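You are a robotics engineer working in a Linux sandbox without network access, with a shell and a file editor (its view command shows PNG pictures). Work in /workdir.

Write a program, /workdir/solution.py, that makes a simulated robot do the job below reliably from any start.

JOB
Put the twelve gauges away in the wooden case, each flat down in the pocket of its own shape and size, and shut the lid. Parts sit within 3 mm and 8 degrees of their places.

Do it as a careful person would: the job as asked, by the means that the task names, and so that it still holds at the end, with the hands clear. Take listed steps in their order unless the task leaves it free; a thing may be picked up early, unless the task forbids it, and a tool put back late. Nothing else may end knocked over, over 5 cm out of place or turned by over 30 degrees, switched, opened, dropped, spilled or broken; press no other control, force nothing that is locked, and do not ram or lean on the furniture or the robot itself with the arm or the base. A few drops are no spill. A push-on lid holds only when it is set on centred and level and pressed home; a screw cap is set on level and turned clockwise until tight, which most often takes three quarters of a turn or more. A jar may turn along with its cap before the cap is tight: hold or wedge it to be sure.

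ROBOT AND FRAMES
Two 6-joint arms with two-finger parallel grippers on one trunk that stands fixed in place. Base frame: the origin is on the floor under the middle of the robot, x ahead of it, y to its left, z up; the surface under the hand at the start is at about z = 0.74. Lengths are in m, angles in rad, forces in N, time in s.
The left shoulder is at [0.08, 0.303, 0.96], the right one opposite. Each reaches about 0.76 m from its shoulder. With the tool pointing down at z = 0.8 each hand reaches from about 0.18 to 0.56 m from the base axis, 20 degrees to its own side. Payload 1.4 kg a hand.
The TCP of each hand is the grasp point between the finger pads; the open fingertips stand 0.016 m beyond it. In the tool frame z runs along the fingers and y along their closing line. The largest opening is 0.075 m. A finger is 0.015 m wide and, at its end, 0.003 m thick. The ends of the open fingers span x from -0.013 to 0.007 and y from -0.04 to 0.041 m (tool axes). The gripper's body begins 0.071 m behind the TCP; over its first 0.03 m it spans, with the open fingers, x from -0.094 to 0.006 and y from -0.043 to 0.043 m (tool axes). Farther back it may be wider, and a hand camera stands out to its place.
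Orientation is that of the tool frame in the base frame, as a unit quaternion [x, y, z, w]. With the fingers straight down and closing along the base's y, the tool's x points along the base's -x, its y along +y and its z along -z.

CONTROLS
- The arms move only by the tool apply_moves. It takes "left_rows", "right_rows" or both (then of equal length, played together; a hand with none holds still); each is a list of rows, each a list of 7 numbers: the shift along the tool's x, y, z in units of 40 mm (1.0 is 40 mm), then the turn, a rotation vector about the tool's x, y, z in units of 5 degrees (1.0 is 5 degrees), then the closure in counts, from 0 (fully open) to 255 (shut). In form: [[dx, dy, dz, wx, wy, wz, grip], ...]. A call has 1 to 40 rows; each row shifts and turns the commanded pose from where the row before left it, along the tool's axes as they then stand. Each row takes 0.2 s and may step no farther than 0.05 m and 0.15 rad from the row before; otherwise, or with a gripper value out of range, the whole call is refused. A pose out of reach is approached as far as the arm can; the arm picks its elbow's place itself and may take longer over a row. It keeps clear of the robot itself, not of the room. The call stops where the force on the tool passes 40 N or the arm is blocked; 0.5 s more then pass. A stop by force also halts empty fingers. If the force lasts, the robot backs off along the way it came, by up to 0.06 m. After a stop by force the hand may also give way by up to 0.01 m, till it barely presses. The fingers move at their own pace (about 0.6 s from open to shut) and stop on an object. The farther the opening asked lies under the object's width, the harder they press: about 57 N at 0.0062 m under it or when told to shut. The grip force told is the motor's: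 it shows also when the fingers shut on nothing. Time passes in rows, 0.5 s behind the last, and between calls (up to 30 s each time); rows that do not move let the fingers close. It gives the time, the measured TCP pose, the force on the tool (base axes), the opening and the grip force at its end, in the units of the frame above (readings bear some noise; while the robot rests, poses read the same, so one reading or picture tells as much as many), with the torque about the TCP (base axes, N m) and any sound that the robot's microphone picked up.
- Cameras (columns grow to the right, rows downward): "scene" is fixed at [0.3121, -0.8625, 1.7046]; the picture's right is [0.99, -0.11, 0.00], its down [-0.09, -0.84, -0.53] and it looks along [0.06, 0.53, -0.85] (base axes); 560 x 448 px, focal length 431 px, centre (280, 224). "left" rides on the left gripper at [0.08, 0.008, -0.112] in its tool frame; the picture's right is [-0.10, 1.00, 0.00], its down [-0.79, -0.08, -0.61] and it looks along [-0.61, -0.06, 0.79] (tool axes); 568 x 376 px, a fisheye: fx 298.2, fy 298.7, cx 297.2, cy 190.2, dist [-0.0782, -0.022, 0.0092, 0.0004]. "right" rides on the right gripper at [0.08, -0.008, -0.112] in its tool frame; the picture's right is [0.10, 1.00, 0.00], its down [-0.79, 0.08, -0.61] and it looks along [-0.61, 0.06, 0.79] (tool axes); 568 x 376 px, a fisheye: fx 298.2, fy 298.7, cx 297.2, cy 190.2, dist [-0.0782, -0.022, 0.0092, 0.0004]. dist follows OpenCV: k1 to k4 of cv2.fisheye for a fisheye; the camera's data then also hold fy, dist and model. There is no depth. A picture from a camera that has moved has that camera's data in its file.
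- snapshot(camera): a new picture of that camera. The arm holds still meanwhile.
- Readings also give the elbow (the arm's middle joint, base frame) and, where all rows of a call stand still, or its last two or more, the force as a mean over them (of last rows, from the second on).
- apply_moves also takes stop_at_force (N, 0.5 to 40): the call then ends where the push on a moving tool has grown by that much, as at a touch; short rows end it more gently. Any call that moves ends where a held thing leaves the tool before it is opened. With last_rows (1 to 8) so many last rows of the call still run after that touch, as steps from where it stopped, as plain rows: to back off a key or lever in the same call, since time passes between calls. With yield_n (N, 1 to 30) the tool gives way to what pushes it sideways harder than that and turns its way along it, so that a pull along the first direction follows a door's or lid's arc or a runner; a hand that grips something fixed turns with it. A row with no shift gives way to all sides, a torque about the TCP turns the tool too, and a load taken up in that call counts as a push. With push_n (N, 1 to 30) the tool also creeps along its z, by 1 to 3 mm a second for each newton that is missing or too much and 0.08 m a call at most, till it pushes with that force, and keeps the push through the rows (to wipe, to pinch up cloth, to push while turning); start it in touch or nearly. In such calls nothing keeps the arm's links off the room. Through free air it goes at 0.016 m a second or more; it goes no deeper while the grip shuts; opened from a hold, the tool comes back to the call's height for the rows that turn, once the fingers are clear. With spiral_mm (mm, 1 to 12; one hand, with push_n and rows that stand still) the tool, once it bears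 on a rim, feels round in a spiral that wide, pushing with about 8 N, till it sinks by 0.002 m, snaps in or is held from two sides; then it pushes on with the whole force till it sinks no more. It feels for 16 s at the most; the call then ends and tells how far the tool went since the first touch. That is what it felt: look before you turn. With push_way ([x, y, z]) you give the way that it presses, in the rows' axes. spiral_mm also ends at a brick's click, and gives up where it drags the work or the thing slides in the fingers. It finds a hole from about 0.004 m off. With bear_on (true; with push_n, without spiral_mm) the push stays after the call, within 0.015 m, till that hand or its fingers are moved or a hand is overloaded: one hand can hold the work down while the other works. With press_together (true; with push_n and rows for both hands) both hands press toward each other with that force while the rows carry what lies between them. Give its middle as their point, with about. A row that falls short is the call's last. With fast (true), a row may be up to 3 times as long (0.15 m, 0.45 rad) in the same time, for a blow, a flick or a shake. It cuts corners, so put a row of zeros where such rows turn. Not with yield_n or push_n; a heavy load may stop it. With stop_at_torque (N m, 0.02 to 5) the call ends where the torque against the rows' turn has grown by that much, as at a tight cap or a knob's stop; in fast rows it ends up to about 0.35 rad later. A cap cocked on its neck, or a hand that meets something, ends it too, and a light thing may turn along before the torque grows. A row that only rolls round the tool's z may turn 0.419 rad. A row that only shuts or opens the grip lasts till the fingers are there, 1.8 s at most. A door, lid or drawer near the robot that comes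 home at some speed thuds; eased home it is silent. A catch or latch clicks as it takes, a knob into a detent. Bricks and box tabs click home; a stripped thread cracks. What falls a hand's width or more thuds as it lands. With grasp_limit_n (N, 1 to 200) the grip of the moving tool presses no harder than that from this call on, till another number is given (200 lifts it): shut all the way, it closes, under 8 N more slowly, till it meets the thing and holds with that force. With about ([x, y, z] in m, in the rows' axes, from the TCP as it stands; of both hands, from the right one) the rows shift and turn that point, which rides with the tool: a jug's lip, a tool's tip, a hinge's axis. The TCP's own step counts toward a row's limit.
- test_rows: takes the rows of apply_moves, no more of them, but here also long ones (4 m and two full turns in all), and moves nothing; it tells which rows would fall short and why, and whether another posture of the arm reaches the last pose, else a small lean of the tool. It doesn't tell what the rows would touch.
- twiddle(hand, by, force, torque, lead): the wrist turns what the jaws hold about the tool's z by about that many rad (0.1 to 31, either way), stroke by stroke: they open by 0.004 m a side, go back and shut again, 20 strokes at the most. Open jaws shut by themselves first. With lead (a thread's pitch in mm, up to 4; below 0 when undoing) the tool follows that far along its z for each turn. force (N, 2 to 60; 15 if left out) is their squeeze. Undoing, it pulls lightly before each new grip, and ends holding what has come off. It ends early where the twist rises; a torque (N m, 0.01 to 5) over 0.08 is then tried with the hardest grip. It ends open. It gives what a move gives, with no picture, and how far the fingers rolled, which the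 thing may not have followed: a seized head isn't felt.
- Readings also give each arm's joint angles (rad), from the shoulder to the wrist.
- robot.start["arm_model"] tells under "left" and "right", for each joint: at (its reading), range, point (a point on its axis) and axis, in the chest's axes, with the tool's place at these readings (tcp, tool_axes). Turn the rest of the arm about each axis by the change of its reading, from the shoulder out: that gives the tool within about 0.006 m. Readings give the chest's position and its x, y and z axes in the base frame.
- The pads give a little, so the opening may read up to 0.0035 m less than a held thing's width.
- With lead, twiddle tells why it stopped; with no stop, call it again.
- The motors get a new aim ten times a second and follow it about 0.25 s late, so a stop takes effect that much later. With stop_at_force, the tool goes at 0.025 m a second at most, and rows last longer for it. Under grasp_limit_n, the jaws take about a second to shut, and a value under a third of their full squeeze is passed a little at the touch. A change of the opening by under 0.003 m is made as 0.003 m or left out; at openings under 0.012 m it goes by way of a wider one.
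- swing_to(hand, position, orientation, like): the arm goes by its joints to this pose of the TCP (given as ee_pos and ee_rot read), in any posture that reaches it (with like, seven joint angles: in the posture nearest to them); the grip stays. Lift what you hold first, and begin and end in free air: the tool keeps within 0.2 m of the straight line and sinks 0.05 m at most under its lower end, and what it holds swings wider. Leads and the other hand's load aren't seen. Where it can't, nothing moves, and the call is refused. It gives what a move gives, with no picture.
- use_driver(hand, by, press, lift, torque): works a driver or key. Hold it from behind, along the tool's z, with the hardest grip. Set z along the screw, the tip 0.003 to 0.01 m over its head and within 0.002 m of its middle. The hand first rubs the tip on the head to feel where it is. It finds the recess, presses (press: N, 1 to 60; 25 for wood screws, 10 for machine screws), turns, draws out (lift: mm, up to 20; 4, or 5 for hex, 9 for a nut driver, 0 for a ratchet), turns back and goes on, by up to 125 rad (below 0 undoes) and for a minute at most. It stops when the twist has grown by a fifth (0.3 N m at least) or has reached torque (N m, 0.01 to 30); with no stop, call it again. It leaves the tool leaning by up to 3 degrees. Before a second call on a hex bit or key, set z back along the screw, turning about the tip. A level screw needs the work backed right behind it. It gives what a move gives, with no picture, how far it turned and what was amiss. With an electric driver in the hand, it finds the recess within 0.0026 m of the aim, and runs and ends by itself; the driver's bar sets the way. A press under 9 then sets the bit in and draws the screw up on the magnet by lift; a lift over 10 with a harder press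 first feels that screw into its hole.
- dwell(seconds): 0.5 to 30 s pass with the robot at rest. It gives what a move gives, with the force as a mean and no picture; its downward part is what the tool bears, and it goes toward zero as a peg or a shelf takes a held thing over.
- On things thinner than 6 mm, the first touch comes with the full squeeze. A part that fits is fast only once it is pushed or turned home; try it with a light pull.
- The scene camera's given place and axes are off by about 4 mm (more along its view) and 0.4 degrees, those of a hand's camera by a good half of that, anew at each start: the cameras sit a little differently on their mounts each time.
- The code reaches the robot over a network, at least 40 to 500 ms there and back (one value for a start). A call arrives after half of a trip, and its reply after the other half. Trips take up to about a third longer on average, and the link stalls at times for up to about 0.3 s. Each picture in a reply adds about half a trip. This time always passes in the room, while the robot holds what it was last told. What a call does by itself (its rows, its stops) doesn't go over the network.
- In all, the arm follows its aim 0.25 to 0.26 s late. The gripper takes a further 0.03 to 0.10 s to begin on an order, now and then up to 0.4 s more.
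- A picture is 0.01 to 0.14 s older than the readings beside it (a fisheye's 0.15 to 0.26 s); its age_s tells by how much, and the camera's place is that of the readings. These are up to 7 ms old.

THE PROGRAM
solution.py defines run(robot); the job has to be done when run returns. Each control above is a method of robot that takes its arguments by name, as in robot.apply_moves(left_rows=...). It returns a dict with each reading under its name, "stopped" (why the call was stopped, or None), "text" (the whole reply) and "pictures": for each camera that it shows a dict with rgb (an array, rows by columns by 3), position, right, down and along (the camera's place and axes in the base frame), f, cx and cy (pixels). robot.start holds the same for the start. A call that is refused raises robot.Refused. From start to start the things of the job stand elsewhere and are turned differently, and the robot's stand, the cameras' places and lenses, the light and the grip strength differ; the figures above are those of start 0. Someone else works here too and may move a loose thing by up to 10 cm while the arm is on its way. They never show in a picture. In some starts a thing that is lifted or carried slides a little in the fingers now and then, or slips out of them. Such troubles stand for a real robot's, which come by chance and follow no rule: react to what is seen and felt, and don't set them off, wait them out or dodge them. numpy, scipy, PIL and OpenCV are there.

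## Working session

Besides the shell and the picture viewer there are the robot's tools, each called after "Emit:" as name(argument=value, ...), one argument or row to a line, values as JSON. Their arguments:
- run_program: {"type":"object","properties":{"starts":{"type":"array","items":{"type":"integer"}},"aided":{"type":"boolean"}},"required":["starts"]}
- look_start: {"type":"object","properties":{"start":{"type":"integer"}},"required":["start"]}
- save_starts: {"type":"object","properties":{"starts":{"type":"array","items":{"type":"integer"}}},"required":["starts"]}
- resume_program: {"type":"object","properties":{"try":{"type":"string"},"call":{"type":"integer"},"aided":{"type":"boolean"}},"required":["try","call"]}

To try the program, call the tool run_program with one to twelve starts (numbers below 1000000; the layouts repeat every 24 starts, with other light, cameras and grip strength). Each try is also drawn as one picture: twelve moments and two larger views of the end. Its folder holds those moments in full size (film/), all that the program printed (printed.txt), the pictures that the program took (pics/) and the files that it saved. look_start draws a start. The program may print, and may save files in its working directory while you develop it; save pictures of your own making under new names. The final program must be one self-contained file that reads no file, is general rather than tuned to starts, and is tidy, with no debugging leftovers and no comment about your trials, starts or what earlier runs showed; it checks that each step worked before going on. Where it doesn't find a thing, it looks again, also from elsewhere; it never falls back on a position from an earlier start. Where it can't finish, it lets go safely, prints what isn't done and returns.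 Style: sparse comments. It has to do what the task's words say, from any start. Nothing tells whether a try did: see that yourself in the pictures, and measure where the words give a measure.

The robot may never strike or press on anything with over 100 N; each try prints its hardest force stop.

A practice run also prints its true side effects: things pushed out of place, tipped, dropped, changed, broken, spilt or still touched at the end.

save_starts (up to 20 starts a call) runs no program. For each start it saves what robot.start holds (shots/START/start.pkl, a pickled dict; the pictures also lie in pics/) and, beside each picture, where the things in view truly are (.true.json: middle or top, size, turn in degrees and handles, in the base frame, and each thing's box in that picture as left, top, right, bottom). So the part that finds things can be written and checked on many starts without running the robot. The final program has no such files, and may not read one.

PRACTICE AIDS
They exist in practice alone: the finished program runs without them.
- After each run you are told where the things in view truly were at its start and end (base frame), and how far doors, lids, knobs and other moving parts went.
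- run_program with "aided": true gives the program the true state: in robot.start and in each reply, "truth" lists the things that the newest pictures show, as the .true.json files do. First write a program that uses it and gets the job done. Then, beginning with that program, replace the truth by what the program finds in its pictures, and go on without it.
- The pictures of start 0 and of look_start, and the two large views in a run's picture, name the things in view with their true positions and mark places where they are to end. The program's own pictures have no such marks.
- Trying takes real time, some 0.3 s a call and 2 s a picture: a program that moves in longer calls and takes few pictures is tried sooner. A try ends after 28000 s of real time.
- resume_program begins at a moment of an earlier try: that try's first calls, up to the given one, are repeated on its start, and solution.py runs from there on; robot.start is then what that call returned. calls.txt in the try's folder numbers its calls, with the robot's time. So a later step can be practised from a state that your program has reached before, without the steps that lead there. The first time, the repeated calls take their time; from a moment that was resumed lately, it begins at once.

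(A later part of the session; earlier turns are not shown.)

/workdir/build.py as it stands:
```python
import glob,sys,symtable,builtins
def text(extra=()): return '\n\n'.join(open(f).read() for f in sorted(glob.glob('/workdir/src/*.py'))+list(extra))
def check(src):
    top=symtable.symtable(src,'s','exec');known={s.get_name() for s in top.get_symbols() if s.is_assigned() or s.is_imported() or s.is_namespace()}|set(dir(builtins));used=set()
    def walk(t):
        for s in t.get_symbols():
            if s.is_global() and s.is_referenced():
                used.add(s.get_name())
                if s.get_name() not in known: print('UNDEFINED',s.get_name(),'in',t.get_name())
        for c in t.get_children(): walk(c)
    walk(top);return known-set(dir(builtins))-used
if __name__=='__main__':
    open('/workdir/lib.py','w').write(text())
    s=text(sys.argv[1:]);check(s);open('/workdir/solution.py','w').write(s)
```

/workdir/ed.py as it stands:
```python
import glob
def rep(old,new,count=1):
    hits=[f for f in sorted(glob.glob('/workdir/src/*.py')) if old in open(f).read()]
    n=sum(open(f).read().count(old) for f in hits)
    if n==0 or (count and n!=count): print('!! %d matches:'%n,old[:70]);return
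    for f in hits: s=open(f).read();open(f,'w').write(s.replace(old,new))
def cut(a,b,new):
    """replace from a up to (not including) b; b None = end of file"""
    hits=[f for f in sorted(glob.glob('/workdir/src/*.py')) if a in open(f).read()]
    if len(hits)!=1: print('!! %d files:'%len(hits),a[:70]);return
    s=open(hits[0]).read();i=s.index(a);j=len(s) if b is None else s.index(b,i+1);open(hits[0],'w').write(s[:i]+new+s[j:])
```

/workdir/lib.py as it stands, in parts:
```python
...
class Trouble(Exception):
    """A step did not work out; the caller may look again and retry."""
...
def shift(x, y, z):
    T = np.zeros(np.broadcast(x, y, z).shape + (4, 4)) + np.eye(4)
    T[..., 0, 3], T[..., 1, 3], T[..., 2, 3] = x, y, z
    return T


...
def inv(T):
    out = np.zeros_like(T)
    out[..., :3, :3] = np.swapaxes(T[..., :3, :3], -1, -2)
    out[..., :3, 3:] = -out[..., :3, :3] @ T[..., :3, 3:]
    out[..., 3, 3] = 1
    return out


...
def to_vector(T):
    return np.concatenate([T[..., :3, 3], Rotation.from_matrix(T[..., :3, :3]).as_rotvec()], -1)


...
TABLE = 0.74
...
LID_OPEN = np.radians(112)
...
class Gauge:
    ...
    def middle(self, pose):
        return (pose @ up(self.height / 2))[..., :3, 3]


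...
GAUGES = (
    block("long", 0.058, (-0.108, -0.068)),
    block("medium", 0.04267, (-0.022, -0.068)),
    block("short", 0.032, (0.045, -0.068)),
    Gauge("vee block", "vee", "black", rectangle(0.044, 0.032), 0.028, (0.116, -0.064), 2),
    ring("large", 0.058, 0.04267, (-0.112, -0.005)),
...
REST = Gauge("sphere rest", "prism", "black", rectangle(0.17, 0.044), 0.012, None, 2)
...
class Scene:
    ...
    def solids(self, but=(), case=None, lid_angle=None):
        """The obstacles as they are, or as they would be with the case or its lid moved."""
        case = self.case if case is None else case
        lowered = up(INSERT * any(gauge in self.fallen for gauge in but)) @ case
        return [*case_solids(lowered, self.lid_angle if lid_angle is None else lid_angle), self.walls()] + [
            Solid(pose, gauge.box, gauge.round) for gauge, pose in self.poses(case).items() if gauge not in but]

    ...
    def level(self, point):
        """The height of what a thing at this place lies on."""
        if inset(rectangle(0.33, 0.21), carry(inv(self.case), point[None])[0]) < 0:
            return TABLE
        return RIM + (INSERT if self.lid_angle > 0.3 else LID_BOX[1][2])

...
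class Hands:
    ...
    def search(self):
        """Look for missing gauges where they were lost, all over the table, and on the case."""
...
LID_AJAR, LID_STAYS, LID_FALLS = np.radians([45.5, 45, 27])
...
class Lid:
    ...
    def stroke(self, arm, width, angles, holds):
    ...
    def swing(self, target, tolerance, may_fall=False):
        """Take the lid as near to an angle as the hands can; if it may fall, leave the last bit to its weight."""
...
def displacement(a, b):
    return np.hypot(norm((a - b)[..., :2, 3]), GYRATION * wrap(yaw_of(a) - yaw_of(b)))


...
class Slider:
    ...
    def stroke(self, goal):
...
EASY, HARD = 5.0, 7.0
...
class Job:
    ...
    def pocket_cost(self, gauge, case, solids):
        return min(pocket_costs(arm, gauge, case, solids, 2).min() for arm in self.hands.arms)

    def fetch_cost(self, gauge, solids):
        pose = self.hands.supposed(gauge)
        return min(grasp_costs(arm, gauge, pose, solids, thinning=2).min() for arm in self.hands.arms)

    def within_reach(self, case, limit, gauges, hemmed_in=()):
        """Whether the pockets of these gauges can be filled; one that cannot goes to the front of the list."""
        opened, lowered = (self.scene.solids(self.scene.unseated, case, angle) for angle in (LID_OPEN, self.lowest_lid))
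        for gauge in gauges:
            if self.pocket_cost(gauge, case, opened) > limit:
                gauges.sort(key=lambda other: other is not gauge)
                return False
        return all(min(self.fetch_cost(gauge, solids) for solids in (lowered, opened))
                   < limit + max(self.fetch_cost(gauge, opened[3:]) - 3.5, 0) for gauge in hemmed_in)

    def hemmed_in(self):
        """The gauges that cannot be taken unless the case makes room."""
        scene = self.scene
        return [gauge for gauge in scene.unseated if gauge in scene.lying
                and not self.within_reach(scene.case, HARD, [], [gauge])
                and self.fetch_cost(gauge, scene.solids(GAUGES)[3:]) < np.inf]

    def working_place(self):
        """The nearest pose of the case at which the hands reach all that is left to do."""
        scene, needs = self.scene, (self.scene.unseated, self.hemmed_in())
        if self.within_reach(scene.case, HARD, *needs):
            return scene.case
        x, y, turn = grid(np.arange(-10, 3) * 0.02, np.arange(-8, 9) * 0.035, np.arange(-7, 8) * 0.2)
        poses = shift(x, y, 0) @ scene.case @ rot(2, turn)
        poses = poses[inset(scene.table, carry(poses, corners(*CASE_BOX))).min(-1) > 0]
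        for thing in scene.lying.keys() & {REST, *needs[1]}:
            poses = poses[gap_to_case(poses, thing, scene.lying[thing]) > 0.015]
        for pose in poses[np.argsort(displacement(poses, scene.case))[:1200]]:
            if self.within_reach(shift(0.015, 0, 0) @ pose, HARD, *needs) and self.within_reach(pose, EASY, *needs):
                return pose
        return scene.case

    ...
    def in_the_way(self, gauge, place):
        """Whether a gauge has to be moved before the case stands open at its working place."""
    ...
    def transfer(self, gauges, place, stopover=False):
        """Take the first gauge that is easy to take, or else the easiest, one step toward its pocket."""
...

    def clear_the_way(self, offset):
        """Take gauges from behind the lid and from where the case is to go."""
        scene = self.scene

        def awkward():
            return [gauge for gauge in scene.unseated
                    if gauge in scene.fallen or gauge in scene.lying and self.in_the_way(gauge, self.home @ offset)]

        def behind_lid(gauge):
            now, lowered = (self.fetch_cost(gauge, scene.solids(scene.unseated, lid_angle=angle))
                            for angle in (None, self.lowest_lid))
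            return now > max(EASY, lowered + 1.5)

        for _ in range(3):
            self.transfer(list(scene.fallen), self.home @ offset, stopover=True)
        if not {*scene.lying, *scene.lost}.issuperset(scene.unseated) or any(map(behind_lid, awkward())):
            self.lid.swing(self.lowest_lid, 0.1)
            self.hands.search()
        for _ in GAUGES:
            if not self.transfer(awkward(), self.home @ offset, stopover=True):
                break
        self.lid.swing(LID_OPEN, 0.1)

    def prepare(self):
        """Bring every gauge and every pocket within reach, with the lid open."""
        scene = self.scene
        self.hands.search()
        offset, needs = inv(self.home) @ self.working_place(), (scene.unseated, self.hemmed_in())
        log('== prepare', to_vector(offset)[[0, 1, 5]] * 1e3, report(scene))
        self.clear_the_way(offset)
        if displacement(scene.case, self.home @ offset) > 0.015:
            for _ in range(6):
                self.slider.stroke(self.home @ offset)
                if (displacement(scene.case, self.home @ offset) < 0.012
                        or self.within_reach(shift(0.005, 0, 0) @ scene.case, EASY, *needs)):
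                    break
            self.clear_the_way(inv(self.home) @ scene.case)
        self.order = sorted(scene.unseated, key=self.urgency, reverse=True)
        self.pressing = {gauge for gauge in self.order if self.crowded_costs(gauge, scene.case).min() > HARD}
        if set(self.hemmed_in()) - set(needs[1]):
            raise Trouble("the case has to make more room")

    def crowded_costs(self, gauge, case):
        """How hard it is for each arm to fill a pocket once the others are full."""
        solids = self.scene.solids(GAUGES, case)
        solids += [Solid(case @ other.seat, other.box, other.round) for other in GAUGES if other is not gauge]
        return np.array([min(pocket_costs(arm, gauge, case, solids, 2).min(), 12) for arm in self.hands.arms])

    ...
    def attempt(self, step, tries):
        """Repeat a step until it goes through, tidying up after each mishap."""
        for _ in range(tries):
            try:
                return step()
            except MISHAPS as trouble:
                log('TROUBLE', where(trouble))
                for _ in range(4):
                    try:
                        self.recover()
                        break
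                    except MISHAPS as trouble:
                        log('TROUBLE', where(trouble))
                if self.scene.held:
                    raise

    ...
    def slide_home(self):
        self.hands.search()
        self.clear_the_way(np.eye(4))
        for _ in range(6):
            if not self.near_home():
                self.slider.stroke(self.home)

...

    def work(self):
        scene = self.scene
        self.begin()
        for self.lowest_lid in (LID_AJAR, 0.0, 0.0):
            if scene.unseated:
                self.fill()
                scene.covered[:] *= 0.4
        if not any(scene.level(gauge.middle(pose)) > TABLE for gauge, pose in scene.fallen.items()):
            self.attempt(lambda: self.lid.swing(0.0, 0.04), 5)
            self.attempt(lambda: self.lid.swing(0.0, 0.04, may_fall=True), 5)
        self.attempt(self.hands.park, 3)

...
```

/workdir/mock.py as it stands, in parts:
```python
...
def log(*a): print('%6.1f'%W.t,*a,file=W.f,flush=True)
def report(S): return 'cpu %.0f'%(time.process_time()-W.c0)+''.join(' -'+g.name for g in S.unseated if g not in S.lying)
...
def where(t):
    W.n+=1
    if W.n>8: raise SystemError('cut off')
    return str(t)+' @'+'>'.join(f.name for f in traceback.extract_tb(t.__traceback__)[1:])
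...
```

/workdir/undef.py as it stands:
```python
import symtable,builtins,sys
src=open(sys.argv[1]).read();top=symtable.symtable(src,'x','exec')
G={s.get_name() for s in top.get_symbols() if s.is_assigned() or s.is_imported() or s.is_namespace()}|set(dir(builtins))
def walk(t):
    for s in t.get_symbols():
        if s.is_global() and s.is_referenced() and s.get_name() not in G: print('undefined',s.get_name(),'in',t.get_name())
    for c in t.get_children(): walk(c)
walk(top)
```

```bash
cd /workdir && python3 - <<'E'
from ed import *
cut("    def within_reach(","    def working_place(",'''    def within_reach(self, case, limit, gauges, hemmed_in=()):
        """Whether the pockets of these gauges can be filled; one that cannot goes to the front of the list."""
        opened, dipped = (self.scene.solids(self.scene.unseated, case, angle) for angle in (LID_OPEN, self.lowest_lid))
        for gauge in hemmed_in:
            allowed = limit + max(self.fetch_cost(gauge, opened[3:]) - 3.5, 0)
            if not any(self.fetch_cost(gauge, solids) < allowed for solids in (dipped, opened)):
                return False
        for gauge in gauges:
            if self.pocket_cost(gauge, case, opened) > limit:
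                gauges.sort(key=lambda other: other is not gauge)
                return False
        return True

    def hemmed_in(self):
        """The gauges on the table that cannot be taken unless the case makes room."""
        scene = self.scene
        return [gauge for gauge, pose in scene.lying.items()
                if gauge is not REST and scene.level(gauge.middle(pose)) == TABLE
                and not self.within_reach(scene.case, HARD, [], [gauge])
                and self.fetch_cost(gauge, scene.solids(GAUGES)[3:]) < np.inf]

''')
cut("    def clear_the_way(","    def crowded_costs(",'''    def clear_the_way(self, offset, stuck=()):
        """Take gauges from behind the lid and from where the case is to go; those hemmed in wait, unless stuck."""
        scene = self.scene

        def awkward():
            waiting = set(self.hemmed_in()) - set(stuck)
            return [gauge for gauge in scene.unseated if gauge in scene.fallen
                    or gauge in scene.lying.keys() - waiting and self.in_the_way(gauge, self.home @ offset)]

        def behind_lid(gauge):
            now, dipped = (self.fetch_cost(gauge, scene.solids(scene.unseated, lid_angle=angle))
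                           for angle in (None, self.lowest_lid))
            return now > max(EASY, dipped + 1.5)

        for _ in range(3):
            self.transfer(list(scene.fallen), self.home @ offset, stopover=True)
        if not {*scene.lying, *scene.lost}.issuperset(scene.unseated) or any(map(behind_lid, awkward())):
            self.lid.swing(self.lowest_lid, 0.1)
            self.hands.search()
        for _ in GAUGES:
            if not self.transfer(awkward(), self.home @ offset, stopover=True):
                break
        self.lid.swing(LID_OPEN, 0.1)

    def prepare(self):
        """Bring every gauge and every pocket within reach, with the lid open."""
        scene = self.scene
        self.hands.search()
        offset, stuck = inv(self.home) @ self.working_place(), self.hemmed_in()
        if displacement(scene.case, self.home @ offset) > 0.015:
            self.clear_the_way(offset)
            for _ in range(6):
                self.slider.stroke(self.home @ offset)
                if (displacement(scene.case, self.home @ offset) < 0.012
                        or self.within_reach(shift(0.005, 0, 0) @ scene.case, EASY, scene.unseated, stuck)):
                    break
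            stuck = []
        self.clear_the_way(inv(self.home) @ scene.case, stuck)
        self.order = sorted(scene.unseated, key=self.urgency, reverse=True)
        self.pressing = {gauge for gauge in self.order if self.crowded_costs(gauge, scene.case).min() > HARD}
        if set(self.hemmed_in()) - set(stuck):
            raise Trouble("the case has to make more room")

'''.replace("""        if displacement(scene.case, self.home @ offset) > 0.015:
            self.clear""","""        log('== prepare', to_vector(offset)[[0, 1, 5]] * 1e3, [gauge.name for gauge in stuck], report(scene))
        if displacement(scene.case, self.home @ offset) > 0.015:
            self.clear"""))
rep("self.clear_the_way(np.eye(4))","self.clear_the_way(np.eye(4), GAUGES)")
rep("for self.lowest_lid in (LID_AJAR, 0.0, 0.0):","for self.lowest_lid in (LID_AJAR, LID_AJAR, 0.0, 0.0):")
rep("""    def work(self):
""","""    def work(self):
        \"\"\"The lid goes all the way down early only if a gauge behind it cannot be had otherwise.\"\"\"
""")
rep("""                log('TROUBLE', where(trouble))
                for _ in range(4):""","""                log('TROUBLE', where(trouble))
                print("Trying again:", trouble)
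                for _ in range(4):""")
E
(time python3 mock.py 22 3 11 13 14 16 23 19 21 15 12 1 2 4 6 8 17 20 0) > mock_out.txt 2>&1; cat mock_out.txt;  for i in $(seq -w 0 23); do echo "$i $(grep -a '== lid\|== slide' runs/mock_$i/log.txt | sed 's/.*== lid//; s/.*== slide.*/S/' | sed 's/\].*/]/; s/\.[0-9]*//g; s/  */ /g' | tr '\n' '|')"; done
```

```text
Still running in the background as job /tmp/bash_jobs.1000/4b1149e71858 (pid 14878).
```

```bash
cd /workdir && cat src/f_arm.py; cat dev/r1.py; sed -n 1,200p dev/hook.py | head -90
```

```text
# ---------------------------------------------------------------- moving an arm

ROW_UNITS = np.repeat([0.04, np.radians(5)], 3)
ROW_GRAIN = np.repeat([0.0001, 0.001], 3)
FRICTION = np.array([0.006, 0.0075, 0.011, 0.0055, 0.0096, 0.007])
LOAD_FRICTION = np.array([0, 0.0015, 0, 0, 0, 0])
DROOP = np.array([0, 0.0004, 0.0006, 0, 0, 0])
STIFFNESS = np.array([80, 80, 80, 10, 10, 10])
RUN_UP = np.array([0.01, 0.015, 0.015, 0.02, 0.022, 0.02])
WRIST_LEAD = np.array([0, 0, 0, 1.0, 1.0, 1.0])
USUAL_TORQUE = gravity_torque(np.array([0, 0.7, 1.3, 0.9, 0, 0]))
FOLDED = np.array([[0, -0.6, 1.7, 1.2, 0, 0], [0, -0.3, 1.3, 1.3, 0, 0], [0, 0.1, 0.9, 1.3, 0, 0]])
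MARGIN = 0.025


def joint_line(a, b, step=0.025):
    return np.linspace(a, b, int(np.max(np.abs(b - a) * [1, 1, 1, 0.6, 0.5, 0.3]) / step) + 2)


def between(marks, values, at):
    return np.stack([np.interp(at, marks, column) for column in values.T], -1)


def effort(base, a, b):
    reach = norm(forward(base, a)[..., :3, 3] - forward(base, b)[..., :3, 3])
    return reach + 0.12 * norm(a - b)


def waypoints(arm, ends, count):
    """Joint angles worth passing through: just off either end, raised above them, and at random between."""
    poses = forward(arm.base, ends)
    exits = [move for d in (0.025, 0.05, 0.09, 0.15) for move in (up(d) @ poses, poses @ up(-d))]
    folded = np.vstack([PARKED[arm.side], FOLDED])
    lifted = [end + share * (folded - end) * [0, 1, 1, 1, 1, 0] for end in ends for share in (0.3, 0.6, 1)]
    mixed = ends[0] + RANDOM.uniform(-0.3, 1.3, (count, 1)).clip(0, 1) * (ends[1] - ends[0])
    mixed += RANDOM.random((count, 1)) ** 2 * (RANDOM.choice(folded, count) - mixed) * [0, 1, 1, 1, 1, 0]
    mixed += RANDOM.normal(0, 1, (count, 6)) * RANDOM.uniform(0.03, 0.4, (count, 1))
    return np.vstack([inverse(arm.base, np.vstack(exits)), *lifted, mixed])


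def find_path(space, start, goal):
    """A short chain of free joint-space lines; the margin narrows only toward its two ends."""
    arm, ends = space.arm, np.array([start, goal])
    places, room = forward(arm.base, ends)[:, :3, 3], np.minimum(space.headroom(ends), MARGIN)
    room = room - 0.3 * np.abs(room) - 0.0005

    def free(a, b, margin):
        q = joint_line(a, b)
        away = np.maximum(norm(forward(arm.base, q)[:, None, :3, 3] - places) - 0.02, 0)
        return np.all(space.headroom(q) >= np.minimum(margin, (room + 6 * margin * away).min(1)))

    if free(start, goal, MARGIN):
        return ends[1:]
    for count, margin in ((40, MARGIN), (150, MARGIN / 2), (300, MARGIN / 4)):
        nodes = np.clip(waypoints(arm, ends, count), *arm.limits)
        nodes = np.vstack([ends, nodes[space.headroom(nodes) > max(room.min(), 0.004)]])
        costs = effort(arm.base, nodes[:, None], nodes) + 0.03 + 6 * np.maximum(MARGIN - space.headroom(nodes), 0)
        checked = set()
        for _ in range(count + 100):
            before = dijkstra(costs, indices=0, return_predecessors=True)[1]
            if before[1] < 0:
                break
            chain = [1]
            while chain[0]:
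                chain.insert(0, before[chain[0]])
            for a, b in sorted(zip(chain, chain[1:]), key=min):
                if (a, b) not in checked and not free(nodes[a], nodes[b], margin):
                    costs[:, [a, b]] += 0.15
                    costs[a, b] = costs[b, a] = np.inf
                    break
                checked.add((a, b))
            else:
                return nodes[chain[1:]]
    raise Trouble("no free way for the arm")


class Arm:
    """Takes true joint angles and allows for reading errors, friction and the slow wrist."""

    def __init__(self, robot, name, belief):
        self.robot, self.name, self.side, self.belief = robot, name, SIDES[name], belief
        self.camera, self.nominal, self.other = name + " camera", shift(*SHOULDER * [1, self.side, 1]), None
        self.note(robot.start)
        self.wanted, self.command = self.reading, forward(self.nominal, self.reading)
        self.asked_opening, self.run_up = self.opening, None

    def note(self, reply):
        T = shift(*reply[self.name + "_ee_pos"])
        T[:3, :3] = Rotation.from_quat(reply[self.name + "_ee_rot"]).as_matrix()
        self.belief.read(self.name, inverse(self.nominal, T))
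        self.opening = reply[self.name + "_opening"]

    @property
    def base(self):
        return self.belief.value[self.name, "base"]

    @property
    def reading(self):
        return self.belief.reading[self.name]

    @property
    def q(self):
        return self.belief.joints(self.name)

    @property
    def pose(self):
        return self.belief.pose(self.name)

    @property
    def aimed(self):
        """Where the last move should have ended, by what is known now."""
        return forward(self.base, self.belief.joints(self.name, self.wanted))

    @property
    def usual_error(self):
        value = self.belief.value
        return value[self.name, "offset"] + value[self.name, "sag"] * USUAL_TORQUE

    @property
    def limits(self):
        low = JOINT_LOW + np.maximum(self.usual_error, -0.04)
        low[2] = ELBOW_BEND + np.sqrt((low[2] - ELBOW_BEND) ** 2 + 2 * self.belief.crook(self.name, 0))
        return low, JOINT_HIGH + np.minimum(self.usual_error, 0.04)

    def reaches(self, q, slack=0.0):
        low, high = self.limits
        return np.all((q > low - slack) & (q < high + slack), -1)

    def solve(self, pose):
        """Joint angles for a pose; at the joints' limits the tool keeps its place and leans instead."""
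        if np.ndim(pose) > 2:
            return np.array([self.solve(one) for one in pose])
        low, high = self.limits + np.outer([-1, 1], JOINT_SLACK)
        q = inverse(self.base, pose)
        if self.reaches(q, JOINT_SLACK):
            return q
        nearest = least_squares(lambda q: to_vector(inv(pose) @ forward(self.base, q)) * np.repeat([1000, 25], 3),
                                np.clip(q, low, high), bounds=(low, high), max_nfev=25)
        if norm(nearest.fun) > 6:
            raise Trouble("out of reach")
        return nearest.x

    def send(self, commands):
        """Play commanded joint angles as rows, which the robot takes in steps of 0.1 mm."""
        commands = np.vstack([inverse(self.nominal, self.command), np.clip(commands, *JOINT_STOPS)])
        poses = forward(self.nominal, commands)
        steps = to_vector(inv(poses[:-1]) @ poses[1:])
        counts = np.maximum(norm(steps[:, :3]) / 0.048, norm(steps[:, 3:]) / 0.144).astype(int) + 1
        rows, grip = [], round(np.clip(255 * (1 - self.asked_opening / WIDE), 0, 255))
        commands = between(np.r_[0, np.cumsum(counts)], commands, np.arange(counts.sum()) + 1)
        for pose in forward(self.nominal, commands):
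            step = np.round(to_vector(inv(self.command) @ pose) / ROW_GRAIN) * ROW_GRAIN
            self.command = self.command @ from_vector(step)
            rows.append([*(step / ROW_UNITS).tolist(), grip])
        for first in range(0, len(rows), 40):
            reply = self.robot.apply_moves(**{self.name + "_rows": rows[first:first + 40]})
            self.note(reply)
            if reply["stopped"] or "out of reach" in reply["text"]:
                self.hold_here()
                raise Trouble(reply["stopped"] or "out of reach")

    def settle(self):
        for _ in range(8):
            before = forward(self.nominal, self.reading)
            self.note(self.robot.dwell(seconds=0.5))
            log('    settle', norm((forward(self.nominal, self.reading) - before)[:3, 3]).round(4) * 1e3)
            if norm((forward(self.nominal, self.reading) - before)[:3, 3]) < 0.0005:
                return

    def hold_here(self):
        """Let the arm rest where it is, which also makes its commanded pose known."""
        self.wanted = q = self.reading
        self.command, s = forward(self.nominal, q), -self.side
        like = [s * q[0], q[1], 0.0, q[2], q[3], s * q[4] + np.pi / 2, s * q[5]]
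        with contextlib.suppress(self.robot.Refused):
            self.note(self.robot.swing_to(
                hand=self.name, position=self.command[:3, 3].tolist(), like=[float(angle) for angle in like],
                orientation=Rotation.from_matrix(self.command[:3, :3]).as_quat().tolist()))

    def commands(self, path, pace, space=None, heading=None):
        """Commands that take the arm along a path of joint angles, gently at its ends and where space is tight."""
        dense = np.vstack([joint_line(a, b, 0.05) for a, b in zip(path, path[1:])])
        if space:
            gaps = space.clearance(dense)
            pace = np.clip(np.minimum(gaps[:-1], gaps[1:]) / 0.07, 0.15, pace)
        poses = forward(self.nominal, dense)
        steps = to_vector(inv(poses[:-1]) @ poses[1:])
        lengths = np.max([norm(steps[:, :3]) / 0.042, norm(steps[:, 3:]) / 0.125,
                          np.abs(np.diff(dense, axis=0)).max(1) / 0.16], 0)
        durations = np.maximum(lengths / np.maximum(pace, 0.25), norm(steps[:, :3]) / 0.042 / pace)
        marks = np.r_[0, np.cumsum(durations + 1e-9)]
        count = int(marks[-1] + min(marks[-1], 2.5)) + 1
        speeds = np.minimum(np.minimum(np.arange(count) + 1, 0.8 * (count - np.arange(count))), 3)
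        rows = between(marks, dense, np.r_[0, np.cumsum(speeds)] * marks[-1] / speeds.sum())
        moves = np.diff(rows, axis=0)
        headings = [self.belief.heading[self.name]]
        for move in moves:
            headings.append(np.where(np.abs(move) > 0.0005 / count, np.sign(move), headings[-1]))
        headings = np.array(headings[1:] if heading is None else [heading] * count)
        wanted = self.belief.readings(self.name, rows[1:], headings)
        torques = gravity_torque(wanted)
        commands = wanted + headings * (FRICTION + LOAD_FRICTION * np.abs(torques)) - DROOP * torques
        commands += self.belief.exerted(self.name, wanted) / STIFFNESS
        self.belief.heading[self.name], self.wanted = headings[-1], wanted[-1]
        return np.vstack([commands + WRIST_LEAD * moves, commands[-1]])

    def follow(self, path, pace=1.0):
        self.send(self.commands([self.q, *path], pace))

    def slide(self, goal, pace=0.3):
        start = self.pose
        turn = to_vector(inv(start) @ goal) * [0, 0, 0, 1, 1, 1]
        self.follow(self.solve([shift(*(u * (goal - start)[:3, 3])) @ start @ from_vector(u * turn)
                                for u in np.arange(1, 7) / 6]), pace)

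    def approach(self, goal, away, beyond=0.0, pace=0.03):
        """Come to a pose with a run-up on every joint, so that friction acts alike each time."""
        offsets = np.r_[1, 0.003 / norm(away), 0, -beyond / 2 / norm(away), -beyond / norm(away)]
        q = self.solve(shift(*np.outer(away, offsets)) @ goal)
        if self.run_up is None:
            self.run_up = np.where(q[2] - q[1] < -1e-4, -1, 1)
        way = self.run_up
        q[0] -= way * np.maximum(RUN_UP - way * (q[1] - q[0]), 0)
        rise = max(unit(away) @ (away + (goal - self.pose)[:3, 3]) - 0.006, 0)
        lifted = self.solve(shift(*unit(away) * rise) @ self.pose)
        self.send(np.vstack([self.commands([self.q, lifted, q[0]], 0.25), self.commands(q, pace, heading=way)]))

    def push_on(self, move):
        """Carry the command further, whether or not the tool has kept up with it."""
        step = self.solve(move @ self.pose) - self.solve(self.pose)
        self.wanted = self.wanted + step
        self.send(inverse(self.nominal, self.command) + np.outer(np.arange(1, 8).clip(0, 5) / 5, step))

    def travel(self, space, goal, pace=1.0):
        self.run_up = None
        log('    ends', space.clearance(np.array([self.q, goal])) * 1e3)
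        self.send(self.commands([self.q, *find_path(space, self.q, goal)], pace, space))

    def exert(self, force=(0, 0, 0)):
        self.belief.force[self.name] = np.array(force, float)

    def jaws(self, opening):
        self.asked_opening = min(opening, WIDE)
        for _ in range(2):
            with contextlib.suppress(Trouble):
                return self.send([inverse(self.nominal, self.command)] * 2)
ab=lambda g:''.join(w[0] for w in g.name.split())
def true_offset(g,seat):
    return true_pose(g) is not None and 'gauge case' in _LOG[3].truth and to_vector(inv(true_case()@seat)@true_pose(g))[:3]*1e3
def report(S):
    for g in S.unseated+[REST]:
        Q=true_pose(g)
        if g not in S.lying: out.append('-'+ab(g));continue
        if Q is None: continue
        Q=S.case@inv(true_case())@Q;d=norm((Q-S.lying[g])[:3,3])*1e3;y=0 if g.round else abs(np.degrees(wrap(yaw_of(Q)-yaw_of(S.lying[g]),2*np.pi/g.turns)))
        if d>12 or y>10: out.append('!%s %.0fmm %.0fdeg'%(ab(g),d,y))
    return ' '.join(out)
_run=run;_J=[];_ji=Job.__init__
def _jinit(s,r): _ji(s,r);_J.append(s)
Job.__init__=_jinit
def run(robot):
    try: _run(Spy(robot))
    except Exception: log('CRASH',_tb.format_exc());print('CRASH',len(_J[0].scene.seated))
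    J=_J[0];log('== end',len(J.scene.seated),np.degrees(J.scene.lid_angle),report(J.scene))
import pickle as _pk, copy as _copy, time as _time, traceback as _tb, os as _os
cv2.setNumThreads(1)
np.set_printoptions(linewidth=220,suppress=True,precision=1)
_LOG=[None,0.0,0,None]
def log(*a):
    if _LOG[0] is None: _LOG[0]=open('log.txt','w')
    print('%6.1f'%_LOG[1],*a,file=_LOG[0],flush=True)
class Spy:
    def __init__(s,robot):
        s.r=robot;s.start=robot.start;s.Refused=robot.Refused;s.truth={};s.n=0;s.f=open('calls.pkl','wb');s.see(robot.start);_LOG[3]=s;_pk.dump(('start',{},robot.start),s.f)
    def see(s,r):
        for t in r.get('truth') or []: s.truth[t['name']]=t
        if 't' in r: _LOG[1]=r['t']
    def __getattr__(s,k):
        def f(**kw):
            s.n+=1
            if _LOG[1]>LIMIT[0] or len(_TR)>LIMIT[1]: raise SystemError('cut off')
            try: r=getattr(s.r,k)(**kw)
            except s.Refused as e: log('REFUSED',k,str(e)[:200]);raise
            s.see(r);s.last=r;_pk.dump((k,kw,{a:b for a,b in r.items() if a!='pictures'}),s.f);s.f.flush()
            if r.get('stopped'): log('STOPPED call',s.n,r['stopped'])
            for l in r['text'].split('\n'):
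                if k!='snapshot' and l and not l.startswith(('t:','left_','right_','chest','left joints','right joints','stops so','hardest press','stopped in')): log('TEXT',l[:200])
            return r
        return f
_snap=Scene.develop
def _spysnap(self,camera,data=None):
    data=data or self.robot.snapshot(camera=camera)['pictures'][camera]
    _LOG[2]+=1;_os.makedirs('st',exist_ok=True)
    r=self.robot;self.robot=None
    for a in self.arms.values(): a.robot=None
    _pk.dump(dict(cam=camera,data=data,truth=dict(r.truth),call=r.n,belief=vars(self.belief),arms={n:{k:v for k,v in vars(a).items() if k not in ('belief','other')} for n,a in self.arms.items()},
        lying={g.name:p for g,p in self.lying.items()},seated=[g.name for g in self.seated],held=self.held and self.held.name,table=self.table,finds=[({g.name:v for g,v in f.votes.items()},{g.name:v for g,v in f.poses.items()},f.weight,f.sharpest) for f in self.finds],tv=self.table_votes.astype(np.float16),ff=dict(self.finger_fits)),open('st/%03d.pkl'%_LOG[2],'wb'))
    self.robot=r
    for a in self.arms.values(): a.robot=r
    log('   pic',_LOG[2],camera,'call',r.n)
    return _snap(self,camera,data)
Scene.develop=_spysnap
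_acc=Scene.accept
def _spyacc(self,picture,name,fit,*a):
    log('     fit',name,'%d/%d'%(fit.matched,fit.visible),fit.deviation*1e3);return _acc(self,picture,name,fit,*a)
Scene.accept=_spyacc
def true_pose(g):
    t=_LOG[3].truth.get(g.name)
    return t and flat(*t['centre'][:2],t['centre'][2]-g.height/2,np.radians(t['yaw'])*(not g.round))
def true_case():
    c=_LOG[3].truth['gauge case'];return flat(*c['centre'][:2],RIM,np.radians(c['yaw']))
LIMIT=[2600,20];_TR=[]
def where(t):
    _TR.append(t);return str(t)[:70]+' @'+'>'.join(f.name for f in _tb.extract_tb(t.__traceback__)[1:])
```

```bash
cd /workdir && cat /tmp/bash_jobs.1000/4b1149e71858/stdout; df -h . | tail -1
```

```text
22 seated 12 lid 0 off 2 t 1010 pics 115 cpu 110 moves 18 lid 4 slide 2 troubles 0 
Trying again: the case has to make more room
 3 seated 12 lid 0 off 23 t 1092 pics 116 cpu 142 moves 16 lid 6 slide 1 troubles 1 
11 seated 12 lid 0 off 23 t 826 pics 90 cpu 72 moves 14 lid 4 slide 1 troubles 0 
Trying again: the case has to make more room
13 seated 12 lid 0 off 25 t 972 pics 112 cpu 83 moves 15 lid 4 slide 3 troubles 1 
14 seated 12 lid 0 off 0 t 1047 pics 117 cpu 80 moves 18 lid 4 slide 0 troubles 0 
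16 seated 12 lid 0 off 0 t 864 pics 95 cpu 58 moves 17 lid 3 slide 0 troubles 0 
23 seated 12 lid 0 off 35 t 786 pics 87 cpu 59 moves 13 lid 4 slide 1 troubles 0 
Trying again: the case has not come any nearer to its goal
19 seated 12 lid 0 off 15 t 1177 pics 128 cpu 130 moves 17 lid 4 slide 8 troubles 1 
21 seated 12 lid 0 off 5 t 945 pics 102 cpu 130 moves 16 lid 4 slide 2 troubles 0 
15 seated 12 lid 0 off 5 t 704 pics 80 cpu 49 moves 14 lid 1 slide 2 troubles 0 
12 seated 12 lid 0 off 4 t 808 pics 89 cpu 58 moves 14 lid 1 slide 2 troubles 0 
 1 seated 12 lid 0 off 0 t 738 pics 82 cpu 60 moves 14 lid 3 slide 0 troubles 0 
 2 seated 12 lid 0 off 0 t 916 pics 103 cpu 63 moves 17 lid 4 slide 0 troubles 0 
 4 seated 12 lid 0 off 0 t 828 pics 88 cpu 61 moves 15 lid 4 slide 0 troubles 0 
 6 seated 12 lid 0 off 0 t 815 pics 87 cpu 51 moves 14 lid 4 slide 0 troubles 0 
 8 seated 12 lid 0 off 0 t 829 pics 90 cpu 56 moves 16 lid 3 slide 0 troubles 0 
17 seated 12 lid 0 off 0 t 805 pics 88 cpu 51 moves 15 lid 4 slide 0 troubles 0 
20 seated 12 lid 0 off 0 t 758 pics 84 cpu 50 moves 14 lid 4 slide 0 troubles 0 
 0 seated 12 lid 0 off 0 t 686 pics 76 cpu 44 moves 14 lid 2 slide 0 troubles 0 

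real	13m5.481s
user	22m48.566s
sys	0m40.834s
00  right [112 45]| right [46 0 ]|
01  left [112 45]| left [ 45 112 ]| left [111 0 ]|
02  right [112 45]| right [ 46 112 ]| right [111 45]| left [46 0 ]|
03  right [112 46]| right [46 112]|S| right [112 46]| right [45 112]| right [112 46]| left [46 0]|
04  right [112 45]| right [ 45 112 ]| right [111 45]| left [45 0 ]|
05 
06  right [112 45]| right [ 46 112 ]| right [111 45]| right [46 0 ]|
07 
08  right [112 45]| right [ 45 112 ]| left [111 0 ]|
09 
10 
11 S| left [112 45]| left [ 46 112 ]| left [111 45]| right [46 0 ]|
12 S|S| right [112 0]|
13  left [112 45]| left [ 45 112 ]|S|S|S| right [111 45]| left [46 0 ]|
14  right [112 45]| right [ 45 112 ]| right [111 45]| left [46 0 ]|
15 S|S| right [112 0]|
16  right [112 45]| right [ 45 112 ]| right [111 0 ]|
17  right [112 45]| right [ 45 112 ]| right [111 45]| left [46 0 ]|
18 
19  right [112 45]| right [ 45 112 ]|S|S|S|S|S|S|S|S| right [111 45]| right [45 0 ]|
20  left [112 45]| left [ 45 112 ]| left [111 45]| right [46 0 ]|
21  right [112 45]| right [ 45 112 ]|S|S| right [111 45]| left [45 10]|
22 S| left [112 46]| left [46 112]|S| left [112 46]| right [47 0]|
23 S| right [112 45]| right [ 45 112 ]| left [111 45]| right [46 0 ]|
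/dev/vda        252G   18G   64G  22% /
```

```bash
cd /workdir && grep -n "LID_AJAR\|Trying again" src/*.py && python3 build.py dev/hook.py dev/r1.py && python3 undef.py solution.py; cp -r src src_ctx12a; ls -la solution*.py
```

```text
src/h_case.py:3:LID_AJAR, LID_STAYS, LID_FALLS = np.radians([45.5, 45, 27])
src/i_job.py:17:        self.lowest_lid = LID_AJAR
src/i_job.py:260:                print("Trying again:", trouble)
src/i_job.py:300:        for self.lowest_lid in (LID_AJAR, LID_AJAR, 0.0, 0.0):
-rw-r--r-- 1 agent agent 137620 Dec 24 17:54 solution.py
-rw-r--r-- 1 agent agent 124409 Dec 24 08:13 solution_018.py
-rw-r--r-- 1 agent agent 125925 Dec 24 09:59 solution_020.py
-rw-r--r-- 1 agent agent 130576 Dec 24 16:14 solution_026.py
```

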